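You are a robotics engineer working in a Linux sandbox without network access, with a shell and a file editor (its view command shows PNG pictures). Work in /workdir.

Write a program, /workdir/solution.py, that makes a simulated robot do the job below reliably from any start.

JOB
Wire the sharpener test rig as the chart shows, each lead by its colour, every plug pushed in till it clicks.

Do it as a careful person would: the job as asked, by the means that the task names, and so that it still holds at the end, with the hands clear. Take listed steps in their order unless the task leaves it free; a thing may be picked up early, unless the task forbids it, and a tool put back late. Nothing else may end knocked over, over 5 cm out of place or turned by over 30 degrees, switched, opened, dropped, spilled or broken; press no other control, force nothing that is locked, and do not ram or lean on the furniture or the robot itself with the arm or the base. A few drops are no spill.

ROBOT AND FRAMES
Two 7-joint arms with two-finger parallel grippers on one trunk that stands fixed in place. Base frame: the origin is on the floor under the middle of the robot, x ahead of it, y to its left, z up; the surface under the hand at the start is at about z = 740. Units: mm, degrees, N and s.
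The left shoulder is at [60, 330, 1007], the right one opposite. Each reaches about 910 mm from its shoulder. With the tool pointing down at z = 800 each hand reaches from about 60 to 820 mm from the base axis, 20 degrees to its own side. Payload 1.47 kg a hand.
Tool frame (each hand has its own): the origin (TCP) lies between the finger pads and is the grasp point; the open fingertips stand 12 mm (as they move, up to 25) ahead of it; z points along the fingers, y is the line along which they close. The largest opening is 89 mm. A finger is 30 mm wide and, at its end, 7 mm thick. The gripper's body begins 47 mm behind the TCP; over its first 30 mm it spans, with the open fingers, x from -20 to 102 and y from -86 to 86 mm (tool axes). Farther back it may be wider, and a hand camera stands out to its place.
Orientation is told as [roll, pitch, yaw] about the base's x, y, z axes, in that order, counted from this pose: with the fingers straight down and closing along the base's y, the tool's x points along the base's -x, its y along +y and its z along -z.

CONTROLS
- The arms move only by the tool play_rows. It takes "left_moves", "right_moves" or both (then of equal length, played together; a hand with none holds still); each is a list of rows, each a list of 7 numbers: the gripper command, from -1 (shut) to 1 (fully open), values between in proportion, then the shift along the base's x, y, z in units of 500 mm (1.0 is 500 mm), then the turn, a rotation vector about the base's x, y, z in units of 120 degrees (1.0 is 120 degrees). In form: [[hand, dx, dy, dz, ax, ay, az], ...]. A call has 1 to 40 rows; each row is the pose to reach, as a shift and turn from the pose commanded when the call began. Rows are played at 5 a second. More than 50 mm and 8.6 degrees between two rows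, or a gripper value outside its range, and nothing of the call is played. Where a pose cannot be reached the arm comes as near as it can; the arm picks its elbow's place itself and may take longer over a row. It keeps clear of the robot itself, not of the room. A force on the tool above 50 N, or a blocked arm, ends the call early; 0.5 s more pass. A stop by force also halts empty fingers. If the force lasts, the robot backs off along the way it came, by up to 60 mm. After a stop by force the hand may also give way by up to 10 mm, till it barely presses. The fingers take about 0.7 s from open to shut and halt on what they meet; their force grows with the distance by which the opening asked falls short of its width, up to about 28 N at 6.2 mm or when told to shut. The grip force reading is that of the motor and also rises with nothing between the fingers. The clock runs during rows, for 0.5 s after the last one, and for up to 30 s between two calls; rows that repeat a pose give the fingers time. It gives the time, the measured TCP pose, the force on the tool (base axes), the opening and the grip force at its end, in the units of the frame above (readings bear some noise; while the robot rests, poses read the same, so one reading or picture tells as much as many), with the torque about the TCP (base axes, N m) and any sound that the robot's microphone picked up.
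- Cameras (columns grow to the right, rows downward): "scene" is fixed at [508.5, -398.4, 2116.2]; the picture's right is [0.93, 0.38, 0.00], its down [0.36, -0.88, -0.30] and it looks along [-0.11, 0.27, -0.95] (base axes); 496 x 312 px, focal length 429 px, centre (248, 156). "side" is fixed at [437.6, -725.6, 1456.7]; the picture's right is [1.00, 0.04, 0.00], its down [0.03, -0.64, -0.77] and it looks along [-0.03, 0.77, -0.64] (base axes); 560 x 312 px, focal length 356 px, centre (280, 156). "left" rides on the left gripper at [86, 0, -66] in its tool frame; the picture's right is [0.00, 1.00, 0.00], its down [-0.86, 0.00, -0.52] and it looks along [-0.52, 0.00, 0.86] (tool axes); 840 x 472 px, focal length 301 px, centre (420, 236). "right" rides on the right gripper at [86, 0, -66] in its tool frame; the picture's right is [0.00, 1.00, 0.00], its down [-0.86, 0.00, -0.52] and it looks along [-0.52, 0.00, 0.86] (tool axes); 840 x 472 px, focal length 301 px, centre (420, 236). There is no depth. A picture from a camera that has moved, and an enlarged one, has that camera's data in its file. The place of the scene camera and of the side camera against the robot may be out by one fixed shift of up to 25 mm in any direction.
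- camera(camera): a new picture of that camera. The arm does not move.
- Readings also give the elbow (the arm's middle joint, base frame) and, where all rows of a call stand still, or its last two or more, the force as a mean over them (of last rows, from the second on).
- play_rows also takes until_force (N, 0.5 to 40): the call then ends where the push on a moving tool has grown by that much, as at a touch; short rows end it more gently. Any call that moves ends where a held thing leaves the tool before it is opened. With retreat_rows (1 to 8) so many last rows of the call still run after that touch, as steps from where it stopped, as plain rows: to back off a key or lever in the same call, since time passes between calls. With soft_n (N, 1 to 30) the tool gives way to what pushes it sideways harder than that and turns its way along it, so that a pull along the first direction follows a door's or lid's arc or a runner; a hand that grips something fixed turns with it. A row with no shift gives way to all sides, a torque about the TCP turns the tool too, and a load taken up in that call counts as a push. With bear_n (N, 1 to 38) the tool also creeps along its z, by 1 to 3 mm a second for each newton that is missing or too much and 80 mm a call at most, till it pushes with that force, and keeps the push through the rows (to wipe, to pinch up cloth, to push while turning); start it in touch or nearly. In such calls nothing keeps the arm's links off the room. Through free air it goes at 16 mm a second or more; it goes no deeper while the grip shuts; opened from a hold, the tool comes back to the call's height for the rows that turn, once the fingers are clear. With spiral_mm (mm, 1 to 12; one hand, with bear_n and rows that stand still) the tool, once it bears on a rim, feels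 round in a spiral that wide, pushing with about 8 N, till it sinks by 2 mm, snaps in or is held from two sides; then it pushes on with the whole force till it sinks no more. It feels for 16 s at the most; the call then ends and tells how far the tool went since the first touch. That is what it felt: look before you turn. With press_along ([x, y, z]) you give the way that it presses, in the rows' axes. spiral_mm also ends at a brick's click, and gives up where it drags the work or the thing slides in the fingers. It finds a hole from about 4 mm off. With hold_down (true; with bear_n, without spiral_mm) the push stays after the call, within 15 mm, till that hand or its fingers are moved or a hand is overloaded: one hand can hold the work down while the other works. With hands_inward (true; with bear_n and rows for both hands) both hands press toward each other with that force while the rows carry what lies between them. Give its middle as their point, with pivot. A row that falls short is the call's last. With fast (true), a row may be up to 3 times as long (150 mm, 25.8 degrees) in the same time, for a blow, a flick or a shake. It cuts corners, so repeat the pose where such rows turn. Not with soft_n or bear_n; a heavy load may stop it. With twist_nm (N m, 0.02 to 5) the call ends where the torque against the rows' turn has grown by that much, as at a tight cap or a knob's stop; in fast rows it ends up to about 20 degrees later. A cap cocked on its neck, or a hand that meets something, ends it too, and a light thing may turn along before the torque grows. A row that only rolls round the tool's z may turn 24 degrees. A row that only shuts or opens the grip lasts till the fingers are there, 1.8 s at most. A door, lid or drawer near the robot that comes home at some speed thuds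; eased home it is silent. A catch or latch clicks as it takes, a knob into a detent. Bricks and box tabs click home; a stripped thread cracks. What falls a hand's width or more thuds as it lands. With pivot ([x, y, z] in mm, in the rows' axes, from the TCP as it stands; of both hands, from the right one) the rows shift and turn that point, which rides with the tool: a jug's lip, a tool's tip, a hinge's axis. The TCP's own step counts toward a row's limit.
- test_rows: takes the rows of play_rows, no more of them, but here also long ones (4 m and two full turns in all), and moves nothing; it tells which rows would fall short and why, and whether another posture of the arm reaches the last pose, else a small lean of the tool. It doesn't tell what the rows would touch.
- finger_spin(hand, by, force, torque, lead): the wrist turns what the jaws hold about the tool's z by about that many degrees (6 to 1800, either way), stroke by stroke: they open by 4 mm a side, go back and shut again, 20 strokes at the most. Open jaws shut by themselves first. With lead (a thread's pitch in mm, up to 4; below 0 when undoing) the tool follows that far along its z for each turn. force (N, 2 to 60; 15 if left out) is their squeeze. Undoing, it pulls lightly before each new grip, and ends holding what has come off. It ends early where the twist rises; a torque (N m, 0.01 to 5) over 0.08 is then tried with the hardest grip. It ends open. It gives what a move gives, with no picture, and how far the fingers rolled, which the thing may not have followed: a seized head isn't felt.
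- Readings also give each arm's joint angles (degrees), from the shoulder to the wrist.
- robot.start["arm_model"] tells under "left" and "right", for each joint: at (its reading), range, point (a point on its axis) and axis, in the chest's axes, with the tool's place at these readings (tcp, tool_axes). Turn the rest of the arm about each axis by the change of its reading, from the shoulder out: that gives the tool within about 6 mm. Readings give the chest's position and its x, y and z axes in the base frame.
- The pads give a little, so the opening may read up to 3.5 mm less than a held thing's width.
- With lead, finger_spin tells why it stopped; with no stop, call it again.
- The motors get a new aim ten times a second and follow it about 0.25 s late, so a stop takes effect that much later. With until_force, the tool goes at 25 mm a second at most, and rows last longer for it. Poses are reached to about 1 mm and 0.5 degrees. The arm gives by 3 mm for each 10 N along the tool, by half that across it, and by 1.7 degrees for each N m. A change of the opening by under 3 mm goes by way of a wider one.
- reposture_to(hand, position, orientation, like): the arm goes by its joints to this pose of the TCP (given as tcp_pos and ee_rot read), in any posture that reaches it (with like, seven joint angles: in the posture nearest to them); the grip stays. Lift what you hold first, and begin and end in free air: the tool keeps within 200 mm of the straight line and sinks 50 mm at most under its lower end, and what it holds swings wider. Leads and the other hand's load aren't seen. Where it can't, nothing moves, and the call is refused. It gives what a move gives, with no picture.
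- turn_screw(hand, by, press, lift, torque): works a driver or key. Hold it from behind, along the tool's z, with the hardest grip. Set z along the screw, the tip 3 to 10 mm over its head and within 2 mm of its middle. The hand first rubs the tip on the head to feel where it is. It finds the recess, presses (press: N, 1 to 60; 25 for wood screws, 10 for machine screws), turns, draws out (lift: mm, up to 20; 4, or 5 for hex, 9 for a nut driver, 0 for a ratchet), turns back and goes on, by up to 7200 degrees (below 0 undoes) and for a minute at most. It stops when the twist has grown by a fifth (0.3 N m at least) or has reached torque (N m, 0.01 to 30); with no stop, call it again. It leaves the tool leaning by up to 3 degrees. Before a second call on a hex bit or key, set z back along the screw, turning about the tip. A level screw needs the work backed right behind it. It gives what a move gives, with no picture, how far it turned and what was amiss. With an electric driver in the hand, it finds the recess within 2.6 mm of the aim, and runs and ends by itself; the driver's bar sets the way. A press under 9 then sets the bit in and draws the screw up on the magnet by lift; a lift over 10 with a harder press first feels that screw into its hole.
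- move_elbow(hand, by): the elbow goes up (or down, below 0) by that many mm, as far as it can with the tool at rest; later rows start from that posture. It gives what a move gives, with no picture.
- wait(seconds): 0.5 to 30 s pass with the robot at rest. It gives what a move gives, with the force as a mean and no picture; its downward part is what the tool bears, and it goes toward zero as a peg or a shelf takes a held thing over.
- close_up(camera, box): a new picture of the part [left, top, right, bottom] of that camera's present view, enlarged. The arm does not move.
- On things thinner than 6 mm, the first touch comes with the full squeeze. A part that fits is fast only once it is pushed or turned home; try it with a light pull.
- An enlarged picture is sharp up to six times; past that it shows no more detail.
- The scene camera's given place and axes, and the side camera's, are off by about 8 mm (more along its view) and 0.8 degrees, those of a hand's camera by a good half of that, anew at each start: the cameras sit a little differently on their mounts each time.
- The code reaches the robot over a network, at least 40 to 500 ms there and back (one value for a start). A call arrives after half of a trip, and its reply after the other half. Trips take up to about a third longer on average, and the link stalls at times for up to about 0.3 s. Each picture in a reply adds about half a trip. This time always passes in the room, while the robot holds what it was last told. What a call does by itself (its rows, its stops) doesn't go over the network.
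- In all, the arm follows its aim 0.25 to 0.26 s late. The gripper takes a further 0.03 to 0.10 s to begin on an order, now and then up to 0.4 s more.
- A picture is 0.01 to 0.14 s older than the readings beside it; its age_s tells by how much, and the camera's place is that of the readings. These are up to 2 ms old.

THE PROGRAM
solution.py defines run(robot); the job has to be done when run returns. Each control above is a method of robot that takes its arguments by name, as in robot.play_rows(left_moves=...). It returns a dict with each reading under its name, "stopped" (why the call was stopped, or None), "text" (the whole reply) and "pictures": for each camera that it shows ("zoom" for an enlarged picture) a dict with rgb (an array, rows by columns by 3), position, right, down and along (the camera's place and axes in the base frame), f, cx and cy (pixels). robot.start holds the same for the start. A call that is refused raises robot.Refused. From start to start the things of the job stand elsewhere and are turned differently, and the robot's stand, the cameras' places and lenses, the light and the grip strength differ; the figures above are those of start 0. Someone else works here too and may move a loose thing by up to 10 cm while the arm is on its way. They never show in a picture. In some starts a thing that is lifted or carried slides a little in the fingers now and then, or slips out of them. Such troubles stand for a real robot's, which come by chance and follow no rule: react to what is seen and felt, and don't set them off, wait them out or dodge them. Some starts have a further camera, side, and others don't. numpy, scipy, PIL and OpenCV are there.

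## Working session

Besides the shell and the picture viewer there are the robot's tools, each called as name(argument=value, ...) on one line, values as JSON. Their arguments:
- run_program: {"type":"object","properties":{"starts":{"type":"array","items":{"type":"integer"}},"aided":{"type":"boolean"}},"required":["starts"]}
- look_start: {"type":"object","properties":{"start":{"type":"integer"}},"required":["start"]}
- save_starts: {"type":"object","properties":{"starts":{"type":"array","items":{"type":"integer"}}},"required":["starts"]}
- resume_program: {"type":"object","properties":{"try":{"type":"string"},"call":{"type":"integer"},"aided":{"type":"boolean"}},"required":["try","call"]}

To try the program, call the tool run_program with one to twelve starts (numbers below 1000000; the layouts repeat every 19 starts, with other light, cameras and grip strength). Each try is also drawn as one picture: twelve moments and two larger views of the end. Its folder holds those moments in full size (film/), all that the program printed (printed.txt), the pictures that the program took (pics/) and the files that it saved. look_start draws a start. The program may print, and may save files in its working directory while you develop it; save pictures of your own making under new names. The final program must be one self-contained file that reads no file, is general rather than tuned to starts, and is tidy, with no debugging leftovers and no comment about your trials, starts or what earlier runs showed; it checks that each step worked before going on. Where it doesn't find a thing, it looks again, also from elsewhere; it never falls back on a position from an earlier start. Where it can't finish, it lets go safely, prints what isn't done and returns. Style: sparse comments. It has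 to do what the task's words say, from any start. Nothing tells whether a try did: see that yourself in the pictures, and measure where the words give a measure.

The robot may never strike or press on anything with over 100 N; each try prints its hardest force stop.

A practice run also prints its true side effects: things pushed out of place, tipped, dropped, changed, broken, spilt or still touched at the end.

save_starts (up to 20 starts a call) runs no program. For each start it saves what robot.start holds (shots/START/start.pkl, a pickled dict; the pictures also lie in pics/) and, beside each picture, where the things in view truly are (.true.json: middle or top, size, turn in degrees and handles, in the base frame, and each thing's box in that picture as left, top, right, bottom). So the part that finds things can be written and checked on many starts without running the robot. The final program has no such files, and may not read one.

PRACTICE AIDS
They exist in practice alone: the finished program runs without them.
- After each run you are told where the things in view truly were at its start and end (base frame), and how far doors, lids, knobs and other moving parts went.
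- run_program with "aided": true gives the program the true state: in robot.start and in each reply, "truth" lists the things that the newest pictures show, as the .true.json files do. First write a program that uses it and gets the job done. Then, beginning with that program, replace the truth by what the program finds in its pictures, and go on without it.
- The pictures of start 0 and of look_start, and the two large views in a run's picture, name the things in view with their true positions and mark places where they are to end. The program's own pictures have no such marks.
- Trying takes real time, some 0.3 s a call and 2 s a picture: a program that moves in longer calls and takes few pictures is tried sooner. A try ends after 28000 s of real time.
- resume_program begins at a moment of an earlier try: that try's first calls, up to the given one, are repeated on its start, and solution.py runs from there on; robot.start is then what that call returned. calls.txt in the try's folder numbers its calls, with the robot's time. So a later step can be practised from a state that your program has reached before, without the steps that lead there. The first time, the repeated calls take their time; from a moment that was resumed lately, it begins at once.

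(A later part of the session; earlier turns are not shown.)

View /workdir/v/a.png

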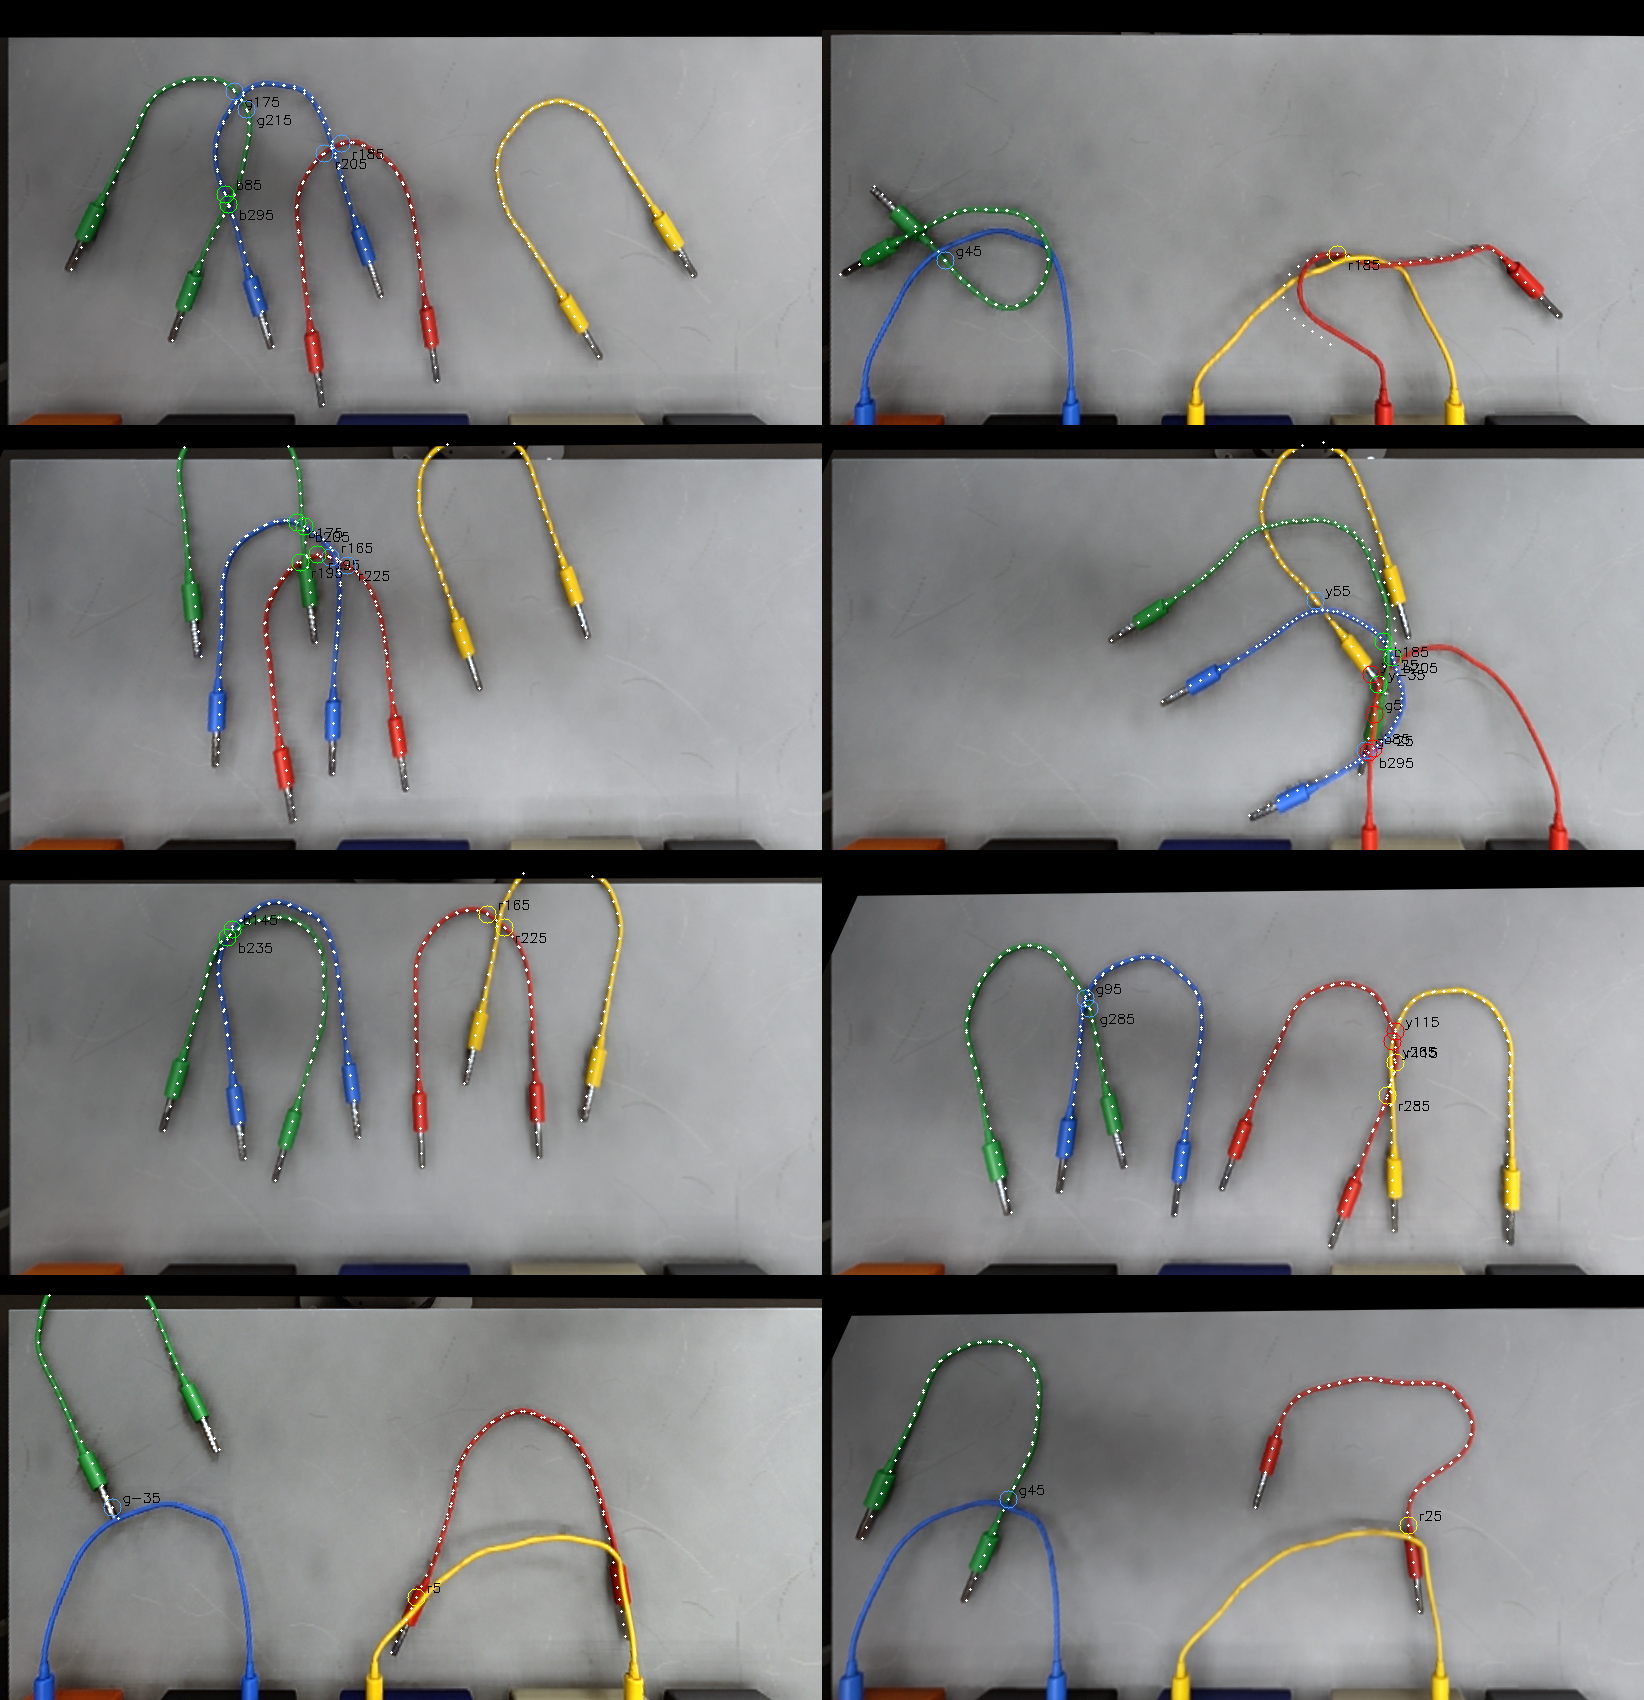

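```bash
cd /workdir; ls; wc -l src/*.py; cat build.sh; cat src/a_vision.py
```

```text
__pycache__
base.py
build.sh
cal0.pkl
cal1.pkl
cal16.pkl
cal18.pkl
cases
cases_cal.pkl
det_mend_a.pkl
det_mend_b.pkl
det_mend_c.pkl
det_new_a.pkl
det_new_b.pkl
det_new_c.pkl
det_old_a.pkl
det_old_b.pkl
det_old_c.pkl
devrec.py
exp1.py
exp2.py
exp3.py
exp4.py
exp5.py
exp6.py
exp7.py
exp8.py
held.pkl
kin.py
ld.py
mkcases.py
mont.py
pics
runs
shots
show.py
solution.py
src
src_old
src_v1
src_v2
start0
summ.py
t1.py
t10.py
t11.py
t12.py
t13.py
t14.py
t15.py
t16.py
t17.py
t18.py
t19.py
t2.py
t20.py
t21.py
t22.py
t23.py
t24.py
t25.py
t26.py
t27.py
t28.py
t29.py
t3.py
t30.py
t31.py
t32.py
t4.py
t5.py
t6.py
t7.py
t8.py
t9.py
v
  497 src/a_vision.py
  182 src/b_motion.py
  442 src/c_job.py
 1121 total
#!/bin/sh
cd /workdir
if [ "$1" = final ]; then cat src/a_vision.py src/b_motion.py src/c_job.py > solution.py; else cat src/a_vision.py src/b_motion.py src/c_job.py devrec.py > solution.py; fi
python3 -m py_compile solution.py
"""Wires the sharpener test rig as its chart shows.

The hand cameras are calibrated on the sockets and read the chart. Then each plug in turn is found,
gripped from above, measured in the fingers and pushed into its socket till it clicks.
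Units are mm, degrees and N. A hand pose is [x, y, z, tilt, yaw]; tilt leans the fingers forward.
"""
from collections import Counter
from dataclasses import dataclass
from functools import cache, cached_property
from itertools import combinations, permutations, product
from operator import itemgetter

import cv2
import numpy as np
from scipy.optimize import least_squares
from scipy.spatial.transform import Rotation

first = itemgetter(0)

UP = np.array([0.0, 0.0, 1.0])
BENCH_Z = 740
SOCKETS, SOCKET_HEIGHT, SOCKET_SPACING = 8, 45, 40

# Hue and saturation of the leads, white-balanced on the bench.
COLOURS = {'red': (3, 0.64), 'yellow': (49, 0.67), 'green': (130, 0.48), 'blue': (221, 0.54)}

# A plug's profile as (station, radius), counted from the middle of its body towards the pin.
BODY = ((-15.1, 6.0), (-14.1, 7.0), (14.1, 7.0), (15.1, 6.2))
RELIEF = ((-25, 2.85), (-15, 4.2))
CABLE_STUB = ((-41, 2.0), (-25, 2.0))
SURROUND = ((-36, 8), (-18, 11.5), (18, 11.5), (31, 6))
PLUG_RADIUS, SHOULDER, PIN_TIP, TAIL = 7, 15, 45, -25
CABLE_LENGTH = 340

# The hand camera in tool axes.
CAMERA_PLACE = np.array([86.0, 0.0, -66.0])
CAMERA_AXES = np.array([[0, 1, 0], [-0.856, 0, -0.517], [-0.517, 0, 0.856]]).T

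# The gripper's corners in tool axes at the working opening, and the tallest instrument.
GRIPPER = np.array([(x, side * y, z) for side in (1, -1) for x, y, z in (
    (-15, 19, 25), (15, 19, 25), (-15, 47, -36), (-20, 64, -47), (20, 64, -47), (20, 64, -110), (104, 25, -47),
    (104, 25, -100), (-54, 0, -78), (-48, 27, -78), (-27, 48, -78))], float)
BOX_HEIGHT = 150
FINGER_REACH, OPENING, TILT = 25, 20, 14
CARRY_HEIGHT, TRAVEL_Z = 92, 1000


class Trouble(Exception):
    """The job cannot go on."""


def heading(yaw):
    return np.array([np.cos(np.radians(yaw)), np.sin(np.radians(yaw)), 0.0])


def wrap(angle):
    return (angle + 180) % 360 - 180


def turn(vector):
    return cv2.Rodrigues(np.radians(np.asarray(vector, float)))[0]


def in_axes(vectors, axes):
    return (vectors.reshape(-1, 3) @ axes).reshape(vectors.shape)


def grid(*axes):
    return np.stack(np.meshgrid(*axes, indexing='ij'), -1).astype(float)


def lookup(image, pixels):
    flat = pixels.reshape(len(pixels), -1, 2).astype(np.float32)
    found = cv2.remap(image, flat[..., 0], flat[..., 1], cv2.INTER_LINEAR)
    return found.reshape(pixels.shape[:-1] + image.shape[2:])


def peak(scores):
    """The best score and its place (row, column), to a fraction of a cell."""
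    place = np.array(np.unravel_index(scores.argmax(), scores.shape), float)
    row, column = place.astype(int)
    for axis, (line, i) in enumerate(((scores[:, column], row), (scores[row], column))):
        if 0 < i < len(line) - 1:
            place[axis] += 0.5 * (line[i - 1] - line[i + 1]) / (line[i - 1] - 2 * line[i] + line[i + 1] - 1e-9)
    return float(scores.max()), place


class View:
    """A picture with its camera, corrected by the mount's error (shift and turn in the camera's axes)."""

    def __init__(self, picture, mount=np.zeros(6), white=None, enlarged=False):
        axes = np.column_stack([picture[key] for key in ('right', 'down', 'along')])
        self.eye = np.asarray(picture['position']) + axes @ mount[:3]
        self.axes = axes @ turn(mount[3:])
        self.f, self.middle = picture['f'], np.array([picture['cx'], picture['cy']]) - 0.5
        self.rgb, self.white, self.enlarged = picture['rgb'], white, enlarged

    def project(self, points):
        local = in_axes(points - self.eye, self.axes)
        return self.middle + self.f * local[..., :2] / np.maximum(local[..., 2:], 1.0)

    def scale(self, point):
        """Pixels to the mm."""
        return self.f / max((point - self.eye) @ self.axes[:, 2], 1.0)

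    def holds(self, pixels):
        (height, width), column, row = self.rgb.shape[:2], pixels[..., 0], pixels[..., 1]
        return (column >= 1) & (column <= width - 2) & (row >= 1) & (row <= height - 2)

    def shows(self, points):
        return self.holds(self.project(points))

    def sample(self, image, points):
        return lookup(image, self.project(points))

    def balance(self, bench_points):
        seen = self.sample(self.rgb, bench_points)[self.shows(bench_points)].astype(float)
        if len(seen) > 20:
            self.white = np.median(seen[seen.sum(1) > 0.6 * np.percentile(seen.sum(1), 80)], 0)

    @cached_property
    def grey(self):
        r, g, b = cv2.split(self.rgb)
        return np.minimum(np.minimum(r, g), b).astype(np.float32)

    @cached_property
    def tints(self):
        """For each colour, how much of it each pixel holds (about 0 to 1)."""
        blur, dark = (1.5, 0.08) if self.enlarged else (0.6, 0.3)
        r, g, b = cv2.split(cv2.GaussianBlur((self.rgb / self.white).astype(np.float32), (0, 0), blur))
        chroma, hue = cv2.cartToPolar(r - (g + b) / 2, 0.866 * (g - b), angleInDegrees=True)
        saturation = chroma / (np.maximum(np.maximum(r, g), b) + dark)
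        return {name: np.clip(saturation / full, 0, 1.1) * np.clip((24 - abs(wrap(hue - own))) / 10, 0, 1)
                for name, (own, full) in COLOURS.items()}

    @cached_property
    def layers(self):
        """For each colour, its tint and how far each pixel is free of the other colours, which may hide it."""
        spread = {name: cv2.dilate(tint, np.ones((3, 3))) for name, tint in self.tints.items()}
        total = sum(spread.values())
        return {name: np.dstack([tint, np.clip(1.5 - 3 * (total - spread[name]), 0, 1)])
                for name, tint in self.tints.items()}


class Rig:
    """The sockets from left to right. Rig coordinates: gap to the front panels, leftward, height over the bench."""

    def __init__(self, sockets):
        self.sockets = np.array(sockets)
        middle = self.sockets.mean(0)
        slope = np.polyfit(self.sockets[:, 1], self.sockets[:, 0], 1)[0]
        self.yaw = -np.degrees(np.arctan(slope))
        self.inward, self.left = heading(self.yaw), heading(self.yaw + 90)
        self.origin = middle - SOCKET_HEIGHT * UP
        self.axes = np.array([-self.inward, self.left, UP])
        self.bench = self.origin[2]
        self.across = self.local(self.sockets)[:, 1]

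    def at(self, coordinates):
        return self.origin + np.asarray(coordinates, float) @ self.axes

    def local(self, points):
        return in_axes(points - self.origin, self.axes.T)

    def seated(self, socket, out=0):
        return Plug(self.at([SHOULDER + out, self.across[socket], SOCKET_HEIGHT]), self.yaw)


@cache
def ring_shapes(cell):
    steps = np.arange(-13, 13.1, cell)
    radius = np.hypot(*np.meshgrid(steps, steps)).astype(np.float32)
    ring, collar, hole = (np.clip((edge - radius) / max(cell, 0.8) + 0.5, 0, 1) for edge in (10, 5, 3.2))
    return ring - 0.5 * collar - 0.7 * hole, -0.4 * ring - 0.6 * hole


def ring_scores(image, cell):
    """How well a socket (a light or a dark ring round a hole) explains each patch of a head-on picture."""
    return np.maximum(*(cv2.matchTemplate(image, shape, cv2.TM_CCOEFF_NORMED) for shape in ring_shapes(cell)))


def find_sockets(views):
    """Sweeps an upright plane over the bench for a straight row of rings; rough places, or None."""
    xs, ys = np.arange(400, 840, 2.0), np.arange(-600, 700, 1.0)
    scores = np.zeros((len(xs), len(ys)), np.float32)
    for view in views:
        lens = np.array([[view.f, 0, view.middle[0]], [0, view.f, view.middle[1]], [0, 0, 1]]) @ view.axes.T
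        for row, x in zip(scores, xs):
            corner = np.array([x, ys[0], BENCH_Z + SOCKET_HEIGHT - 13])
            plane = lens @ np.column_stack([[0, 1, 0], UP, corner - view.eye])
            strip = cv2.warpPerspective(view.grey, plane, (len(ys), 27), flags=cv2.INTER_LINEAR | cv2.WARP_INVERSE_MAP)
            row[13:-13] = np.maximum(row[13:-13], ring_scores(strip, 1.0)[0])
    highest = cv2.dilate(scores, np.ones((21, 2 * SOCKET_SPACING - 15)))
    rows, columns = np.nonzero((scores > 0.62) & (scores == highest))
    rings, worth = np.column_stack([xs[rows], ys[columns]]), scores[rows, columns] ** 4
    best, best_worth = None, 0
    for slope in np.arange(-0.2, 0.21, 0.01):
        offsets = rings[:, 0] - slope * rings[:, 1]
        for offset in offsets:
            fit = worth * np.clip(1 - ((offsets - offset) / 25) ** 2, 0, 1)
            chosen = np.argsort(-fit)[:SOCKETS]
            if np.count_nonzero(fit) >= SOCKETS and fit[chosen].sum() > best_worth:
                best, best_worth = rings[chosen], fit[chosen].sum()
    if best is None:
        return None
    return np.column_stack([best[np.argsort(-best[:, 1])], np.full(SOCKETS, BENCH_Z + SOCKET_HEIGHT)])


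def sight_socket(view, rig, socket, reach):
    """The pixel at which a socket shows near its expected place, or None."""
    cell = 0.5
    steps = np.arange(-reach - 13, reach + 13.1, cell)
    patch = rig.sockets[socket] + grid([0], steps, steps)[0] @ rig.axes
    if not view.shows(patch[2 * reach:-2 * reach, 2 * reach:-2 * reach]).all():
        return None
    score, place = peak(ring_scores(view.sample(view.grey, patch), cell))
    if score < 0.8 or abs(place * cell - reach).max() > reach - 1:
        return None
    return view.project(rig.sockets[socket] + np.r_[0, place * cell - reach] @ rig.axes)


def calibrate(shots, sockets, mounts):
    """Adjusts the sockets and both camera mounts to (hand, picture) shots, and tells whether all agrees."""
    rig = Rig(sockets)

    def unpack(x):
        return {'left': x[:6], 'right': x[6:12]}, x[12:].reshape(-1, 3)

    def errors(x):
        trial, places = unpack(x)
        pixels = np.array([View(picture, trial[hand]).project(places) for hand, picture in shots])
        local = Rig(places).local(places)
        return np.concatenate([(pixels[seen] - sighted[seen]).ravel() / 0.25, x[:12] / np.tile([6] * 3 + [0.6] * 3, 2),
                               local[:, 0] / 0.3, (local[:, 2] - SOCKET_HEIGHT) / 0.3, (places - sockets).ravel() / 30])

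    for reach in (22, 8, 4):
        sighted = np.full((len(shots), SOCKETS, 2), np.nan)
        for i, (hand, picture) in enumerate(shots):
            view = View(picture, mounts[hand])
            for socket in range(SOCKETS):
                pixel = sight_socket(view, rig, socket, reach)
                sighted[i, socket] = np.nan if pixel is None else pixel
        seen = np.isfinite(sighted[..., 0])
        result = least_squares(errors, np.r_[mounts['left'], mounts['right'], rig.sockets.ravel()], loss='soft_l1')
        mounts, places = unpack(result.x)
        rig = Rig(places)
    doubt = np.sqrt(np.diag(np.linalg.inv(result.jac.T @ result.jac)))
    sure = (seen.sum(0).min() >= 2 and doubt.max() < 1 and np.median(abs(result.fun[:2 * seen.sum()])) < 2
            and np.diff(rig.across).max() < -SOCKET_SPACING)
    return rig, mounts, sure


def read_chart(view, rig):
    """The colour for each socket, from left to right: scans across the chart's lines for their order."""
    across, heights = np.arange(400, -400, -1.0), np.arange(30, 230, 2.0)
    votes = Counter()
    for slope in np.arange(-0.3, 0.31, 0.04):
        points = grid([-270], across, heights)[0].transpose(1, 0, 2)
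        points[..., 2] += slope * across
        pixels = view.project(rig.at(points))
        tints = np.array([lookup(view.tints[name], pixels) for name in COLOURS])
        paper = lookup(view.grey, pixels)
        paper = paper > 0.7 * np.percentile(paper, 97)
        for row, white in zip(tints.transpose(1, 0, 2), paper):
            edges = np.flatnonzero(np.diff(np.r_[False, row.max(0) > 0.25, False])).reshape(-1, 2)
            order = tuple(list(COLOURS)[row[:, a:b].sum(1).argmax()] for a, b in edges
                          if 2 <= b - a <= 11 and white[max(a - 7, 0):a].any() and white[b:b + 7].any())
            if sorted(order) == sorted(2 * list(COLOURS)):
                votes[order] += 1
    ranked = votes.most_common(2) + [(None, 0)] * 2
    return ranked[0][0] if ranked[0][1] >= max(6, 4 * ranked[1][1]) else None


@dataclass
class Plug:
    centre: np.ndarray
    yaw: float
    pitch: float = 0.0

    @cached_property
    def axes(self):
        """Rows: towards the pin, leftward, upward."""
        return (turn([0, 0, self.yaw]) @ turn([0, -self.pitch, 0])).T

    def station(self, along):
        return self.centre + np.multiply.outer(along, self.axes[0])

    def place(self, points):
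        return self.centre + points @ self.axes

    def moved(self, step):
        return Plug(self.place(step[:3]), wrap(self.yaw + step[3]), self.pitch + step[4])

    def outline(self, view, profile):
        """The corners of a part's silhouette, in the plug's own axes."""
        angles = np.linspace(0, 2 * np.pi, 48, endpoint=False)
        rims = np.vstack([np.column_stack([np.full(48, along), radius * np.cos(angles), radius * np.sin(angles)])
                          for along, radius in profile])
        return rims[cv2.convexHull(view.project(self.place(rims)).astype(np.float32), returnPoints=False)[:, 0]]

    def paint(self, view, image, value, profiles, corner=(0, 0), margin=0):
        for profile in profiles:
            grown = [(along + margin * np.sign(along - np.mean(profile, 0)[0]), r + margin) for along, r in profile]
            polygon = view.project(self.place(self.outline(view, grown))) - corner
            cv2.fillConvexPoly(image, np.round(polygon * 16).astype(np.int32), value, cv2.LINE_8, 4)
        return image


def match_plug(view, layer, plug, slack):
    """How like a plug the picture is within `slack` mm of this one, and the plug shifted to the best place."""
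    def total(image, weights):
        return cv2.matchTemplate(image, weights * window / window.sum(), cv2.TM_CCORR)

    scale, middle = view.scale(plug.centre), view.project(plug.centre)
    half, pad = round(36 * scale), max(round(slack * scale), 1)
    shape, window = np.zeros((2, 2 * half + 1, 2 * half + 1), np.float32)
    plug.paint(view, shape, 1.0, (BODY, RELIEF, CABLE_STUB), middle - half, -0.4)
    plug.paint(view, window, 1.0, (SURROUND,), middle - half)
    shape = cv2.GaussianBlur(shape, (0, 0), 0.8)
    steps = np.arange(-half - pad, half + pad + 1)
    tint, free = cv2.split(lookup(layer, middle + grid(steps, steps)[..., ::-1]))
    share = np.maximum(total(free, 1), 0.01)
    seen, drawn = total(free * tint, 1) / share, total(free, shape) / share
    spread = (total(free * tint ** 2, 1) / share - seen ** 2 + 0.003) * (
        total(free, shape ** 2) / share - drawn ** 2 + 0.003)
    score, place = peak((total(free * tint, shape) / share - seen * drawn) / np.sqrt(spread) - 0.3 * (1 - share))
    ray = view.axes @ np.r_[(middle + place[::-1] - pad - view.middle) / view.f, 1]
    return score, Plug(view.eye + ray * (plug.centre[2] - view.eye[2]) / ray[2], plug.yaw, plug.pitch)


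def plug_edges(view, layer, plug, reach):
    """Points on the plug's outline (own axes), with the picture's edge beside each and the outline's normal."""
    points, normals = [], []
    for profile in (BODY, RELIEF):
        corners = plug.outline(view, profile)
        corners = np.vstack([corners, corners[:1]])
        pixels = view.project(plug.place(corners))
        run = np.r_[0, np.cumsum(np.linalg.norm(np.diff(pixels, axis=0), axis=1))]
        marks = np.arange(0, run[-1], view.scale(plug.centre))
        part = np.column_stack([np.interp(marks, run, column) for column in corners.T])
        pixels = view.project(plug.place(part))
        normal = (np.roll(pixels, -1, 0) - np.roll(pixels, 1, 0))[:, ::-1] * [1, -1]
        normal *= np.sign(((pixels - pixels.mean(0)) * normal).sum(1, keepdims=True))
        points.append(part)
        normals.append(normal / np.maximum(np.linalg.norm(normal, axis=1, keepdims=True), 1e-6))
    points, normals = np.vstack(points), np.vstack(normals)
    pixels = view.project(plug.place(points))
    offsets = np.linspace(-1, 1, 41) * max(reach * view.scale(plug.centre), 3)
    across, free = cv2.split(lookup(layer, pixels[:, None] + offsets[:, None] * normals[:, None]))
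    inside, outside = across[:, :8].mean(1), across[:, -8:].mean(1)
    clear = (inside > 0.5) & (outside < 0.45) & (inside - outside > 0.35) & view.holds(pixels)
    clear &= view.enlarged | (free.min(1) > 0.5)
    covered = np.clip((across - outside[:, None]) / np.maximum(inside - outside, 0.1)[:, None], 0, 1).mean(1)
    edges = pixels + normals * (offsets[0] * (1 - 2 * covered))[:, None]
    return points[clear], edges[clear], normals[clear]


def fit_plug(views, colour, plug, doubt, reaches=(4, 3, 2), flanks=True):
    """Fits the outline; `doubt` is that of [along, leftward, upward, yaw, pitch]. Also gives the length that fits."""
    def errors(step):
        trial, off = plug.moved(step * doubt), []
        for view, (points, edges, normals) in zip(views, found):
            scale = view.scale(plug.centre)
            apart = ((view.project(trial.place(points)) - edges) * normals).sum(1) - 0.15 * scale
            off.append(apart[flanks | (abs(normals[:, 0]) < 0.9)] / (0.4 + 0.15 * scale))
        return np.concatenate(off + [step])

    step = np.zeros(5)
    for reach in reaches:
        found = [plug_edges(view, view.layers[colour], plug.moved(step * doubt), reach) for view in views]
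        result = least_squares(errors, step, loss='soft_l1')
        step = result.x
    return plug.moved(step * doubt), np.count_nonzero(abs(result.fun[:-5]) < 2)


def spot_plugs(view, rig, colour, known):
    """What looks like a plug on the bench in one view, apart from the `known` ones."""
    layer = view.layers[colour].copy()
    for plug in known:
        plug.paint(view, layer, (0, 0), (BODY, RELIEF), margin=2)
    points = rig.at(grid(np.arange(6, 380, 1.5), np.arange(-520, 650, 1.5), [PLUG_RADIUS])[:, :, 0])
    thick = cv2.blur(np.minimum(view.sample(layer, points)[..., 0], 0.7) / 0.7, (8, 8))
    thick = cv2.GaussianBlur(thick, (0, 0), 3)
    rows, columns = np.nonzero((thick > 0.4) & (thick == cv2.dilate(thick, np.ones((11, 11)))))
    for i in np.argsort(-thick[rows, columns])[:6]:
        seed = points[rows[i], columns[i]]
        score, plug = max((match_plug(view, layer, Plug(seed, yaw), 9) for yaw in range(-180, 180, 18)), key=first)
        if score > 0.6 and view.shows(plug.station(np.array([-40, 30]))).all():
            yield plug


def likeness(views, colour, plug, slack=1):
    scores = [match_plug(view, view.layers[colour], plug, slack)[0] for view in showing(views, plug)]
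    return (np.mean(scores) + max(scores)) / 2 if scores else 0


def showing(views, plug):
    return [view for view in views if view.shows(plug.station(np.array([-35, 20]))).all()]


def find_plugs(views, rig, colour, seated):
    """The loose plugs of a colour, from left to right."""
    found = []
    for view in views:
        known = seated + [plug for score, plug in found if score > 0.9]
        for plug in spot_plugs(view, rig, colour, known) if len(known) < 2 else ():
            if any(score > 0.9 and np.linalg.norm(plug.centre - other.centre) < 12 for score, other in found):
                continue
            ray = (view.eye - plug.centre) / (view.eye - plug.centre)[2]
            lift = max(range(0, 36, 4), key=lambda z: likeness(views, colour, Plug(plug.centre + z * ray, plug.yaw), 2)
                       - 0.002 * z)
            plug = Plug(plug.centre + lift * ray, plug.yaw)
            seen = showing(views, plug)
            if seen:
                doubt = np.array([6, 6, 2, 12, 3] if len(seen) > 1 else [6, 6, 0.1, 12, 0.1])
                plug = fit_plug(seen, colour, plug, doubt, (4, 3))[0]
                found.append((likeness(seen, colour, plug), plug))
    plugs = []
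    for score, plug in sorted(found, key=first, reverse=True):
        if score > 0.72 and all(np.linalg.norm(plug.centre - other.centre) > 12 for other in plugs + seated):
            plugs.append(plug)
    return sorted(plugs[:2 - len(seated)], key=lambda plug: -plug.centre @ rig.left)


def plug_in_socket(views, rig, colour, socket):
    """The plug that sticks in a socket, however deep, or None."""
    matches = [match_plug(view, view.layers[colour], rig.seated(socket, 12), 16) for view in views]
    matches = [(score, plug) for score, plug in matches
               if score > 0.7 and abs(rig.local(plug.centre)[1] - rig.across[socket]) < 4]
    if not matches:
        return None
    plug = rig.seated(socket, rig.local(max(matches, key=first)[1].centre)[0] - SHOULDER)
    return fit_plug(views, colour, plug, np.array([4, 0.3, 0.3, 1, 1]), (3, 3))[0]


def plug_in_fingers(view, colour, usual):
    """The held plug, which may have slid or pitched from its `usual` place between the pads, or None."""
    layer = view.layers[colour]
    layer[:, abs(np.arange(layer.shape[1]) - view.project(usual.centre)[0]) > 12 * view.scale(usual.centre), 0] = 0
    layer[..., 1] = 1
    for pitches in ([0], range(-35, 36, 7)):
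        score, plug = max((match_plug(view, layer, Plug(usual.centre, usual.yaw, usual.pitch + pitch), 7)
                           for pitch in pitches), key=first)
        plug, length = fit_plug([view], colour, plug, np.array([10, 2, 0, 0, 15]), (3, 2, 1.2), flanks=False)
        if score > 0.72 and length >= 10:
            off = plug.pitch - usual.pitch
            return Plug(plug.centre, plug.yaw, usual.pitch + off ** 3 / (off ** 2 + 10))
    return None


def occupied(views, rig, places, ceilings, behind=None):
    """Whether a lead lies at each place, under the ceiling for its colour. The plug `behind` hides what is low."""
    heights = np.arange(2, max(ceilings.values(), default=5), 5)
    points = places[..., None, :] + np.multiply.outer(heights, UP)
    evidence = np.full((len(ceilings), *points.shape[:-1]), np.nan, np.float32)
    for view in views:
        pixels, eye = view.project(points), rig.local(view.eye)
        before_panels = rig.local(places)[..., :1] * eye[2] > eye[0] * heights
        seen = before_panels & view.holds(pixels)
        if behind is not None:
            cover = behind.paint(view, np.zeros_like(view.grey), 1.0, (BODY, RELIEF, CABLE_STUB), margin=1.5)
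            seen &= (lookup(cover, pixels) < 0.1) | (heights > 14)
        for least, (colour, ceiling) in zip(evidence, ceilings.items()):
            np.fmin(least, lookup(view.tints[colour], pixels), out=least, where=seen & (heights < ceiling))
    return (evidence > 0.3).any((0, -1))


class Trace:
    """A lead followed back from its plug's pin.

    `marks` are (distance behind the plug's middle, place, direction); `covers` are the (distance, colour) at which
    it passes under other leads.
    """

    def __init__(self, views, rig, colour, plug):
        view = min(showing(views, plug), key=lambda view: np.linalg.norm((view.eye - plug.centre)[:2]))
        self.marks = [(behind, plug.station(-behind), plug.yaw) for behind in range(-PIN_TIP, 1 - TAIL, 10)]
        behind, point, yaw = self.marks[-1]
        while behind < CABLE_LENGTH - 30:
            point = np.r_[point[:2], max(point[2] - 2, rig.bench + 3)]
            bends = np.arange(-36, 37, 3)
            rays = point - np.array([heading(yaw + bend) for bend in bends])[:, None] * np.arange(4, 19, 2)[:, None]
            tint, free = cv2.split(view.sample(view.layers[colour], rays))
            scores = (tint + 0.25 * (1 - free) * (tint < 0.3)).mean(1) - 0.002 * abs(bends)
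            if scores.max() < 0.2 or tint.max() < 0.2:
                break
            yaw += bends[scores.argmax()]
            behind, point = behind + 10, point - 10 * heading(yaw)
            self.marks.append((behind, point, yaw))
        self.covers = []
        for behind, point, yaw in self.marks[1:]:
            strip = point + grid(np.arange(11), [-1, 0, 1]) @ np.array([heading(yaw), heading(yaw + 90)])
            own = view.sample(view.tints[colour], strip).max(1)
            for other in COLOURS.keys() - {colour}:
                hidden = (own < 0.3) & (view.sample(view.tints[other], strip).min(1) > 0.35)
                if hidden.any():
                    self.covers = [cover for cover in self.covers if cover != (behind - 10, other)] + [(behind, other)]
```

```bash
cd /workdir; cat src/b_motion.py; cat src/devrec.py
```

```text
def tool_axes(tilt, yaw):
    return turn([0, 0, yaw]) @ turn([0, -tilt, 0]) @ np.diag([-1.0, 1.0, -1.0])


def fingertips_at(point, tilt, yaw):
    return np.r_[point - FINGER_REACH * tool_axes(tilt, yaw)[:, 2], tilt, yaw]


def fingertips(pose):
    return pose[:3] + FINGER_REACH * tool_axes(*pose[3:])[:, 2]


def shifted(pose, vector):
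    return pose + np.r_[vector, 0, 0]


def carried(pose, plug, goal):
    """Where a hand at this pose ends if it takes the plug to the goal."""
    angle = wrap(goal.yaw - plug.yaw)
    return np.r_[goal.centre + turn([0, 0, angle]) @ (pose[:3] - plug.centre), pose[3], pose[4] + angle]


def between(poses, step, swing):
    """The poses along a chain of straight moves, at most `step` mm and `swing` degrees apart."""
    chain = []
    for a, b in zip(poses, poses[1:]):
        count = int(np.ceil(max(np.linalg.norm(b[:3] - a[:3]) / step, np.linalg.norm(b[3:] - a[3:]) / swing, 1)))
        chain += [a + (b - a) * (k + 1) / count for k in range(count)]
    return chain


class Arm:
    def __init__(self, robot, hand):
        self.robot, self.hand = robot, hand
        self.side = 1 if hand == 'right' else -1
        self.shoulder = np.array(robot.start['arm_model'][hand]['point'][0]) + robot.start['chest position']
        self.mount, self.white, self.opening = np.zeros(6), None, 89
        self.parked = self.clicked = False
        self.note(robot.start)

    def note(self, reply):
        """Takes in a call's readings; False if the call was stopped or fell short."""
        self.position = np.array(reply[f'{self.hand}_tcp_pos'], float)
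        rotation = Rotation.from_euler('xyz', reply[f'{self.hand}_ee_rot'], degrees=True).as_matrix()
        self.axes = rotation @ tool_axes(0, 0)
        self.width = reply[f'{self.hand}_grip_width']
        self.force = np.array(reply[f'{self.hand}_wrist_force'], float)
        self.clicked |= 'snap' in str(reply.get('heard'))
        return not reply.get('stopped') and not any('out of reach' in key for key in reply)

    @property
    def pose(self):
        back = self.axes[:, 0]
        return np.r_[self.position, np.degrees([np.arcsin(-back[2]), np.arctan2(-back[1], -back[0])])]

    @property
    def grip(self):
        return 2 * self.opening / 89 - 1

    def stretch(self, pose):
        return np.linalg.norm(pose[:2] - self.shoulder[:2])

    def bearing(self, pose):
        return self.side * np.degrees(np.arctan2(*(pose[1::-1] - self.shoulder[1::-1])))

    def winding(self, poses):
        """How far the tool is turned outward from the arm's line at each pose; the wrist ends near 0 and 360."""
        angles = np.array([self.bearing(pose) - self.side * pose[4] for pose in poses])
        return angles - 360 * ((angles[0] + 40) // 360)

    def strain(self, poses):
        """How awkward the poses are for this arm; infinite if they are beyond it."""
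        stretch, winding = np.array([self.stretch(pose) for pose in poses]), self.winding(poses)
        if stretch.min() < 250 or stretch.max() > 770 or winding.min() < -28 or winding.max() > 315:
            return np.inf
        return max(stretch.max() - 620, 0) + max(340 - stretch.min(), 0) + 3 * max(20 - winding.min(), 0)

    def postures(self, poses):
        """Joint angles with the elbow up and swung out, the likelier first; swung out, the wrist winds further."""
        bearing, winding = self.bearing(poses[0]), self.winding(poses)
        up = [bearing, 10, 0, 120, 0, 60, max(winding[0] - 180, -170)]
        out = [bearing + 90, -45, -75, 120, -45, 85, winding[0] - 140]
        return [out, up] if winding.min() < 22 else [up, out]

    def above(self, pose):
        """A pose at travelling height over this one, drawn in to an easy reach."""
        place = self.shoulder[:2] + (pose[:2] - self.shoulder[:2]) * min(1, 650 / self.stretch(pose))
        return np.r_[place, max(pose[2], TRAVEL_Z), pose[3:]]

    def unwound(self, poses):
        """The poses from the present one on, the first reached by the shorter turn."""
        here = self.pose
        wound = 360 * round((poses[0][4] - here[4]) / 360)
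        return [here] + [np.array(pose, float) - [0, 0, 0, 0, wound] for pose in poses]

    def rows(self, chain):
        rows, last = [], np.zeros(3)
        for pose in chain:
            twist = Rotation.from_matrix(tool_axes(*pose[3:]) @ self.axes.T).as_rotvec(degrees=True)
            if np.linalg.norm(twist - last) > 180:
                twist *= 1 - 360 / np.linalg.norm(twist)
            last = twist
            rows.append([self.grip, *((pose[:3] - self.position) / 500).tolist(), *(twist / 120).tolist()])
        return rows

    def play(self, rows, **options):
        return self.note(self.robot.play_rows(**{f'{self.hand}_moves': rows}, **options))

    def reaches(self, poses):
        reply = self.robot.test_rows(**{f'{self.hand}_moves': self.rows(between(self.unwound(poses), 250, 40))})
        return not any('fall short' in key for key in reply)

    def move(self, poses, speed=220, **options):
        """Goes through the poses in straight lines; False if it was stopped or fell short."""
        chain = between(self.unwound(poses), speed / 5, 8)
        return all(self.play(self.rows(chain[i:i + 40]), **options) for i in range(0, len(chain), 40))

    def shift(self, vector, speed, **options):
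        """Shifts the commanded pose, so that a load on the tool is kept."""
        count = int(np.clip(np.ceil(np.linalg.norm(vector) * 5 / speed), 1, 40))
        return self.play([[self.grip, *(vector * (k + 1) / count / 500).tolist(), 0, 0, 0] for k in range(count)],
                         **options)

    def set_opening(self, opening):
        self.opening = opening
        self.play([[self.grip, 0, 0, 0, 0, 0, 0]])

    def reposture(self, pose, like):
        self.parked = False
        try:
            return self.note(self.robot.reposture_to(
                hand=self.hand, position=pose[:3].tolist(), like=[float(angle) for angle in like],
                orientation=[0.0, float(-pose[3]), float(wrap(pose[4]))]))
        except self.robot.Refused:
            return False

    def rise(self):
        if self.position[2] < TRAVEL_Z - 20:
            self.move([shifted(self.pose, 50 * UP + 8 * self.axes[:, 0]), self.above(self.pose)])

    def let_go(self):
        if self.opening == 0:
            self.set_opening(OPENING)
        self.rise()

    def travel(self, pose):
        self.rise()
        return any(self.reposture(pose, like) for like in self.postures([pose]))

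    def park(self):
        self.parked = self.parked or self.travel(np.array([300, -560 * self.side, 1120, 0, -90.0 * self.side]))

    def picture(self):
        return self.robot.camera(camera=self.hand)['pictures'][self.hand]

    def view(self, bench_points):
        view = View(self.picture(), self.mount, self.white)
        view.balance(bench_points)
        self.white = view.white
        return view

    def close_up(self, point, size):
        """An enlarged view, `size` pixels high, round a point."""
        lens = self.robot.start['pictures'][self.hand]
        local = (self.axes.T @ (point - self.position) - CAMERA_PLACE) @ CAMERA_AXES - self.mount[:3]
        height, width = lens['rgb'].shape[:2]
        half = np.array([size * width / height, size]) / 2
        middle = np.clip(lens['f'] * local[:2] / local[2] + [lens['cx'], lens['cy']], half, [width, height] - half)
        reply = self.robot.close_up(camera=self.hand, box=[int(edge) for edge in (*(middle - half), *(middle + half))])
        return View(reply['pictures']['zoom'], self.mount, self.white, enlarged=True)


def move_together(robot, goals):
    """Moves both arms at once, each in a straight line to its pose."""
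    ends = {arm: arm.unwound([pose]) for arm, pose in goals.items()}
    count = max(len(between(pair, 44, 8)) for pair in ends.values())
    reply = robot.play_rows(**{f'{arm.hand}_moves': arm.rows([a + (b - a) * (k + 1) / count for k in range(count)])
                               for arm, (a, b) in ends.items()})
    for arm in goals:
        arm.note(reply)cat: src/devrec.py: No such file or directory
```

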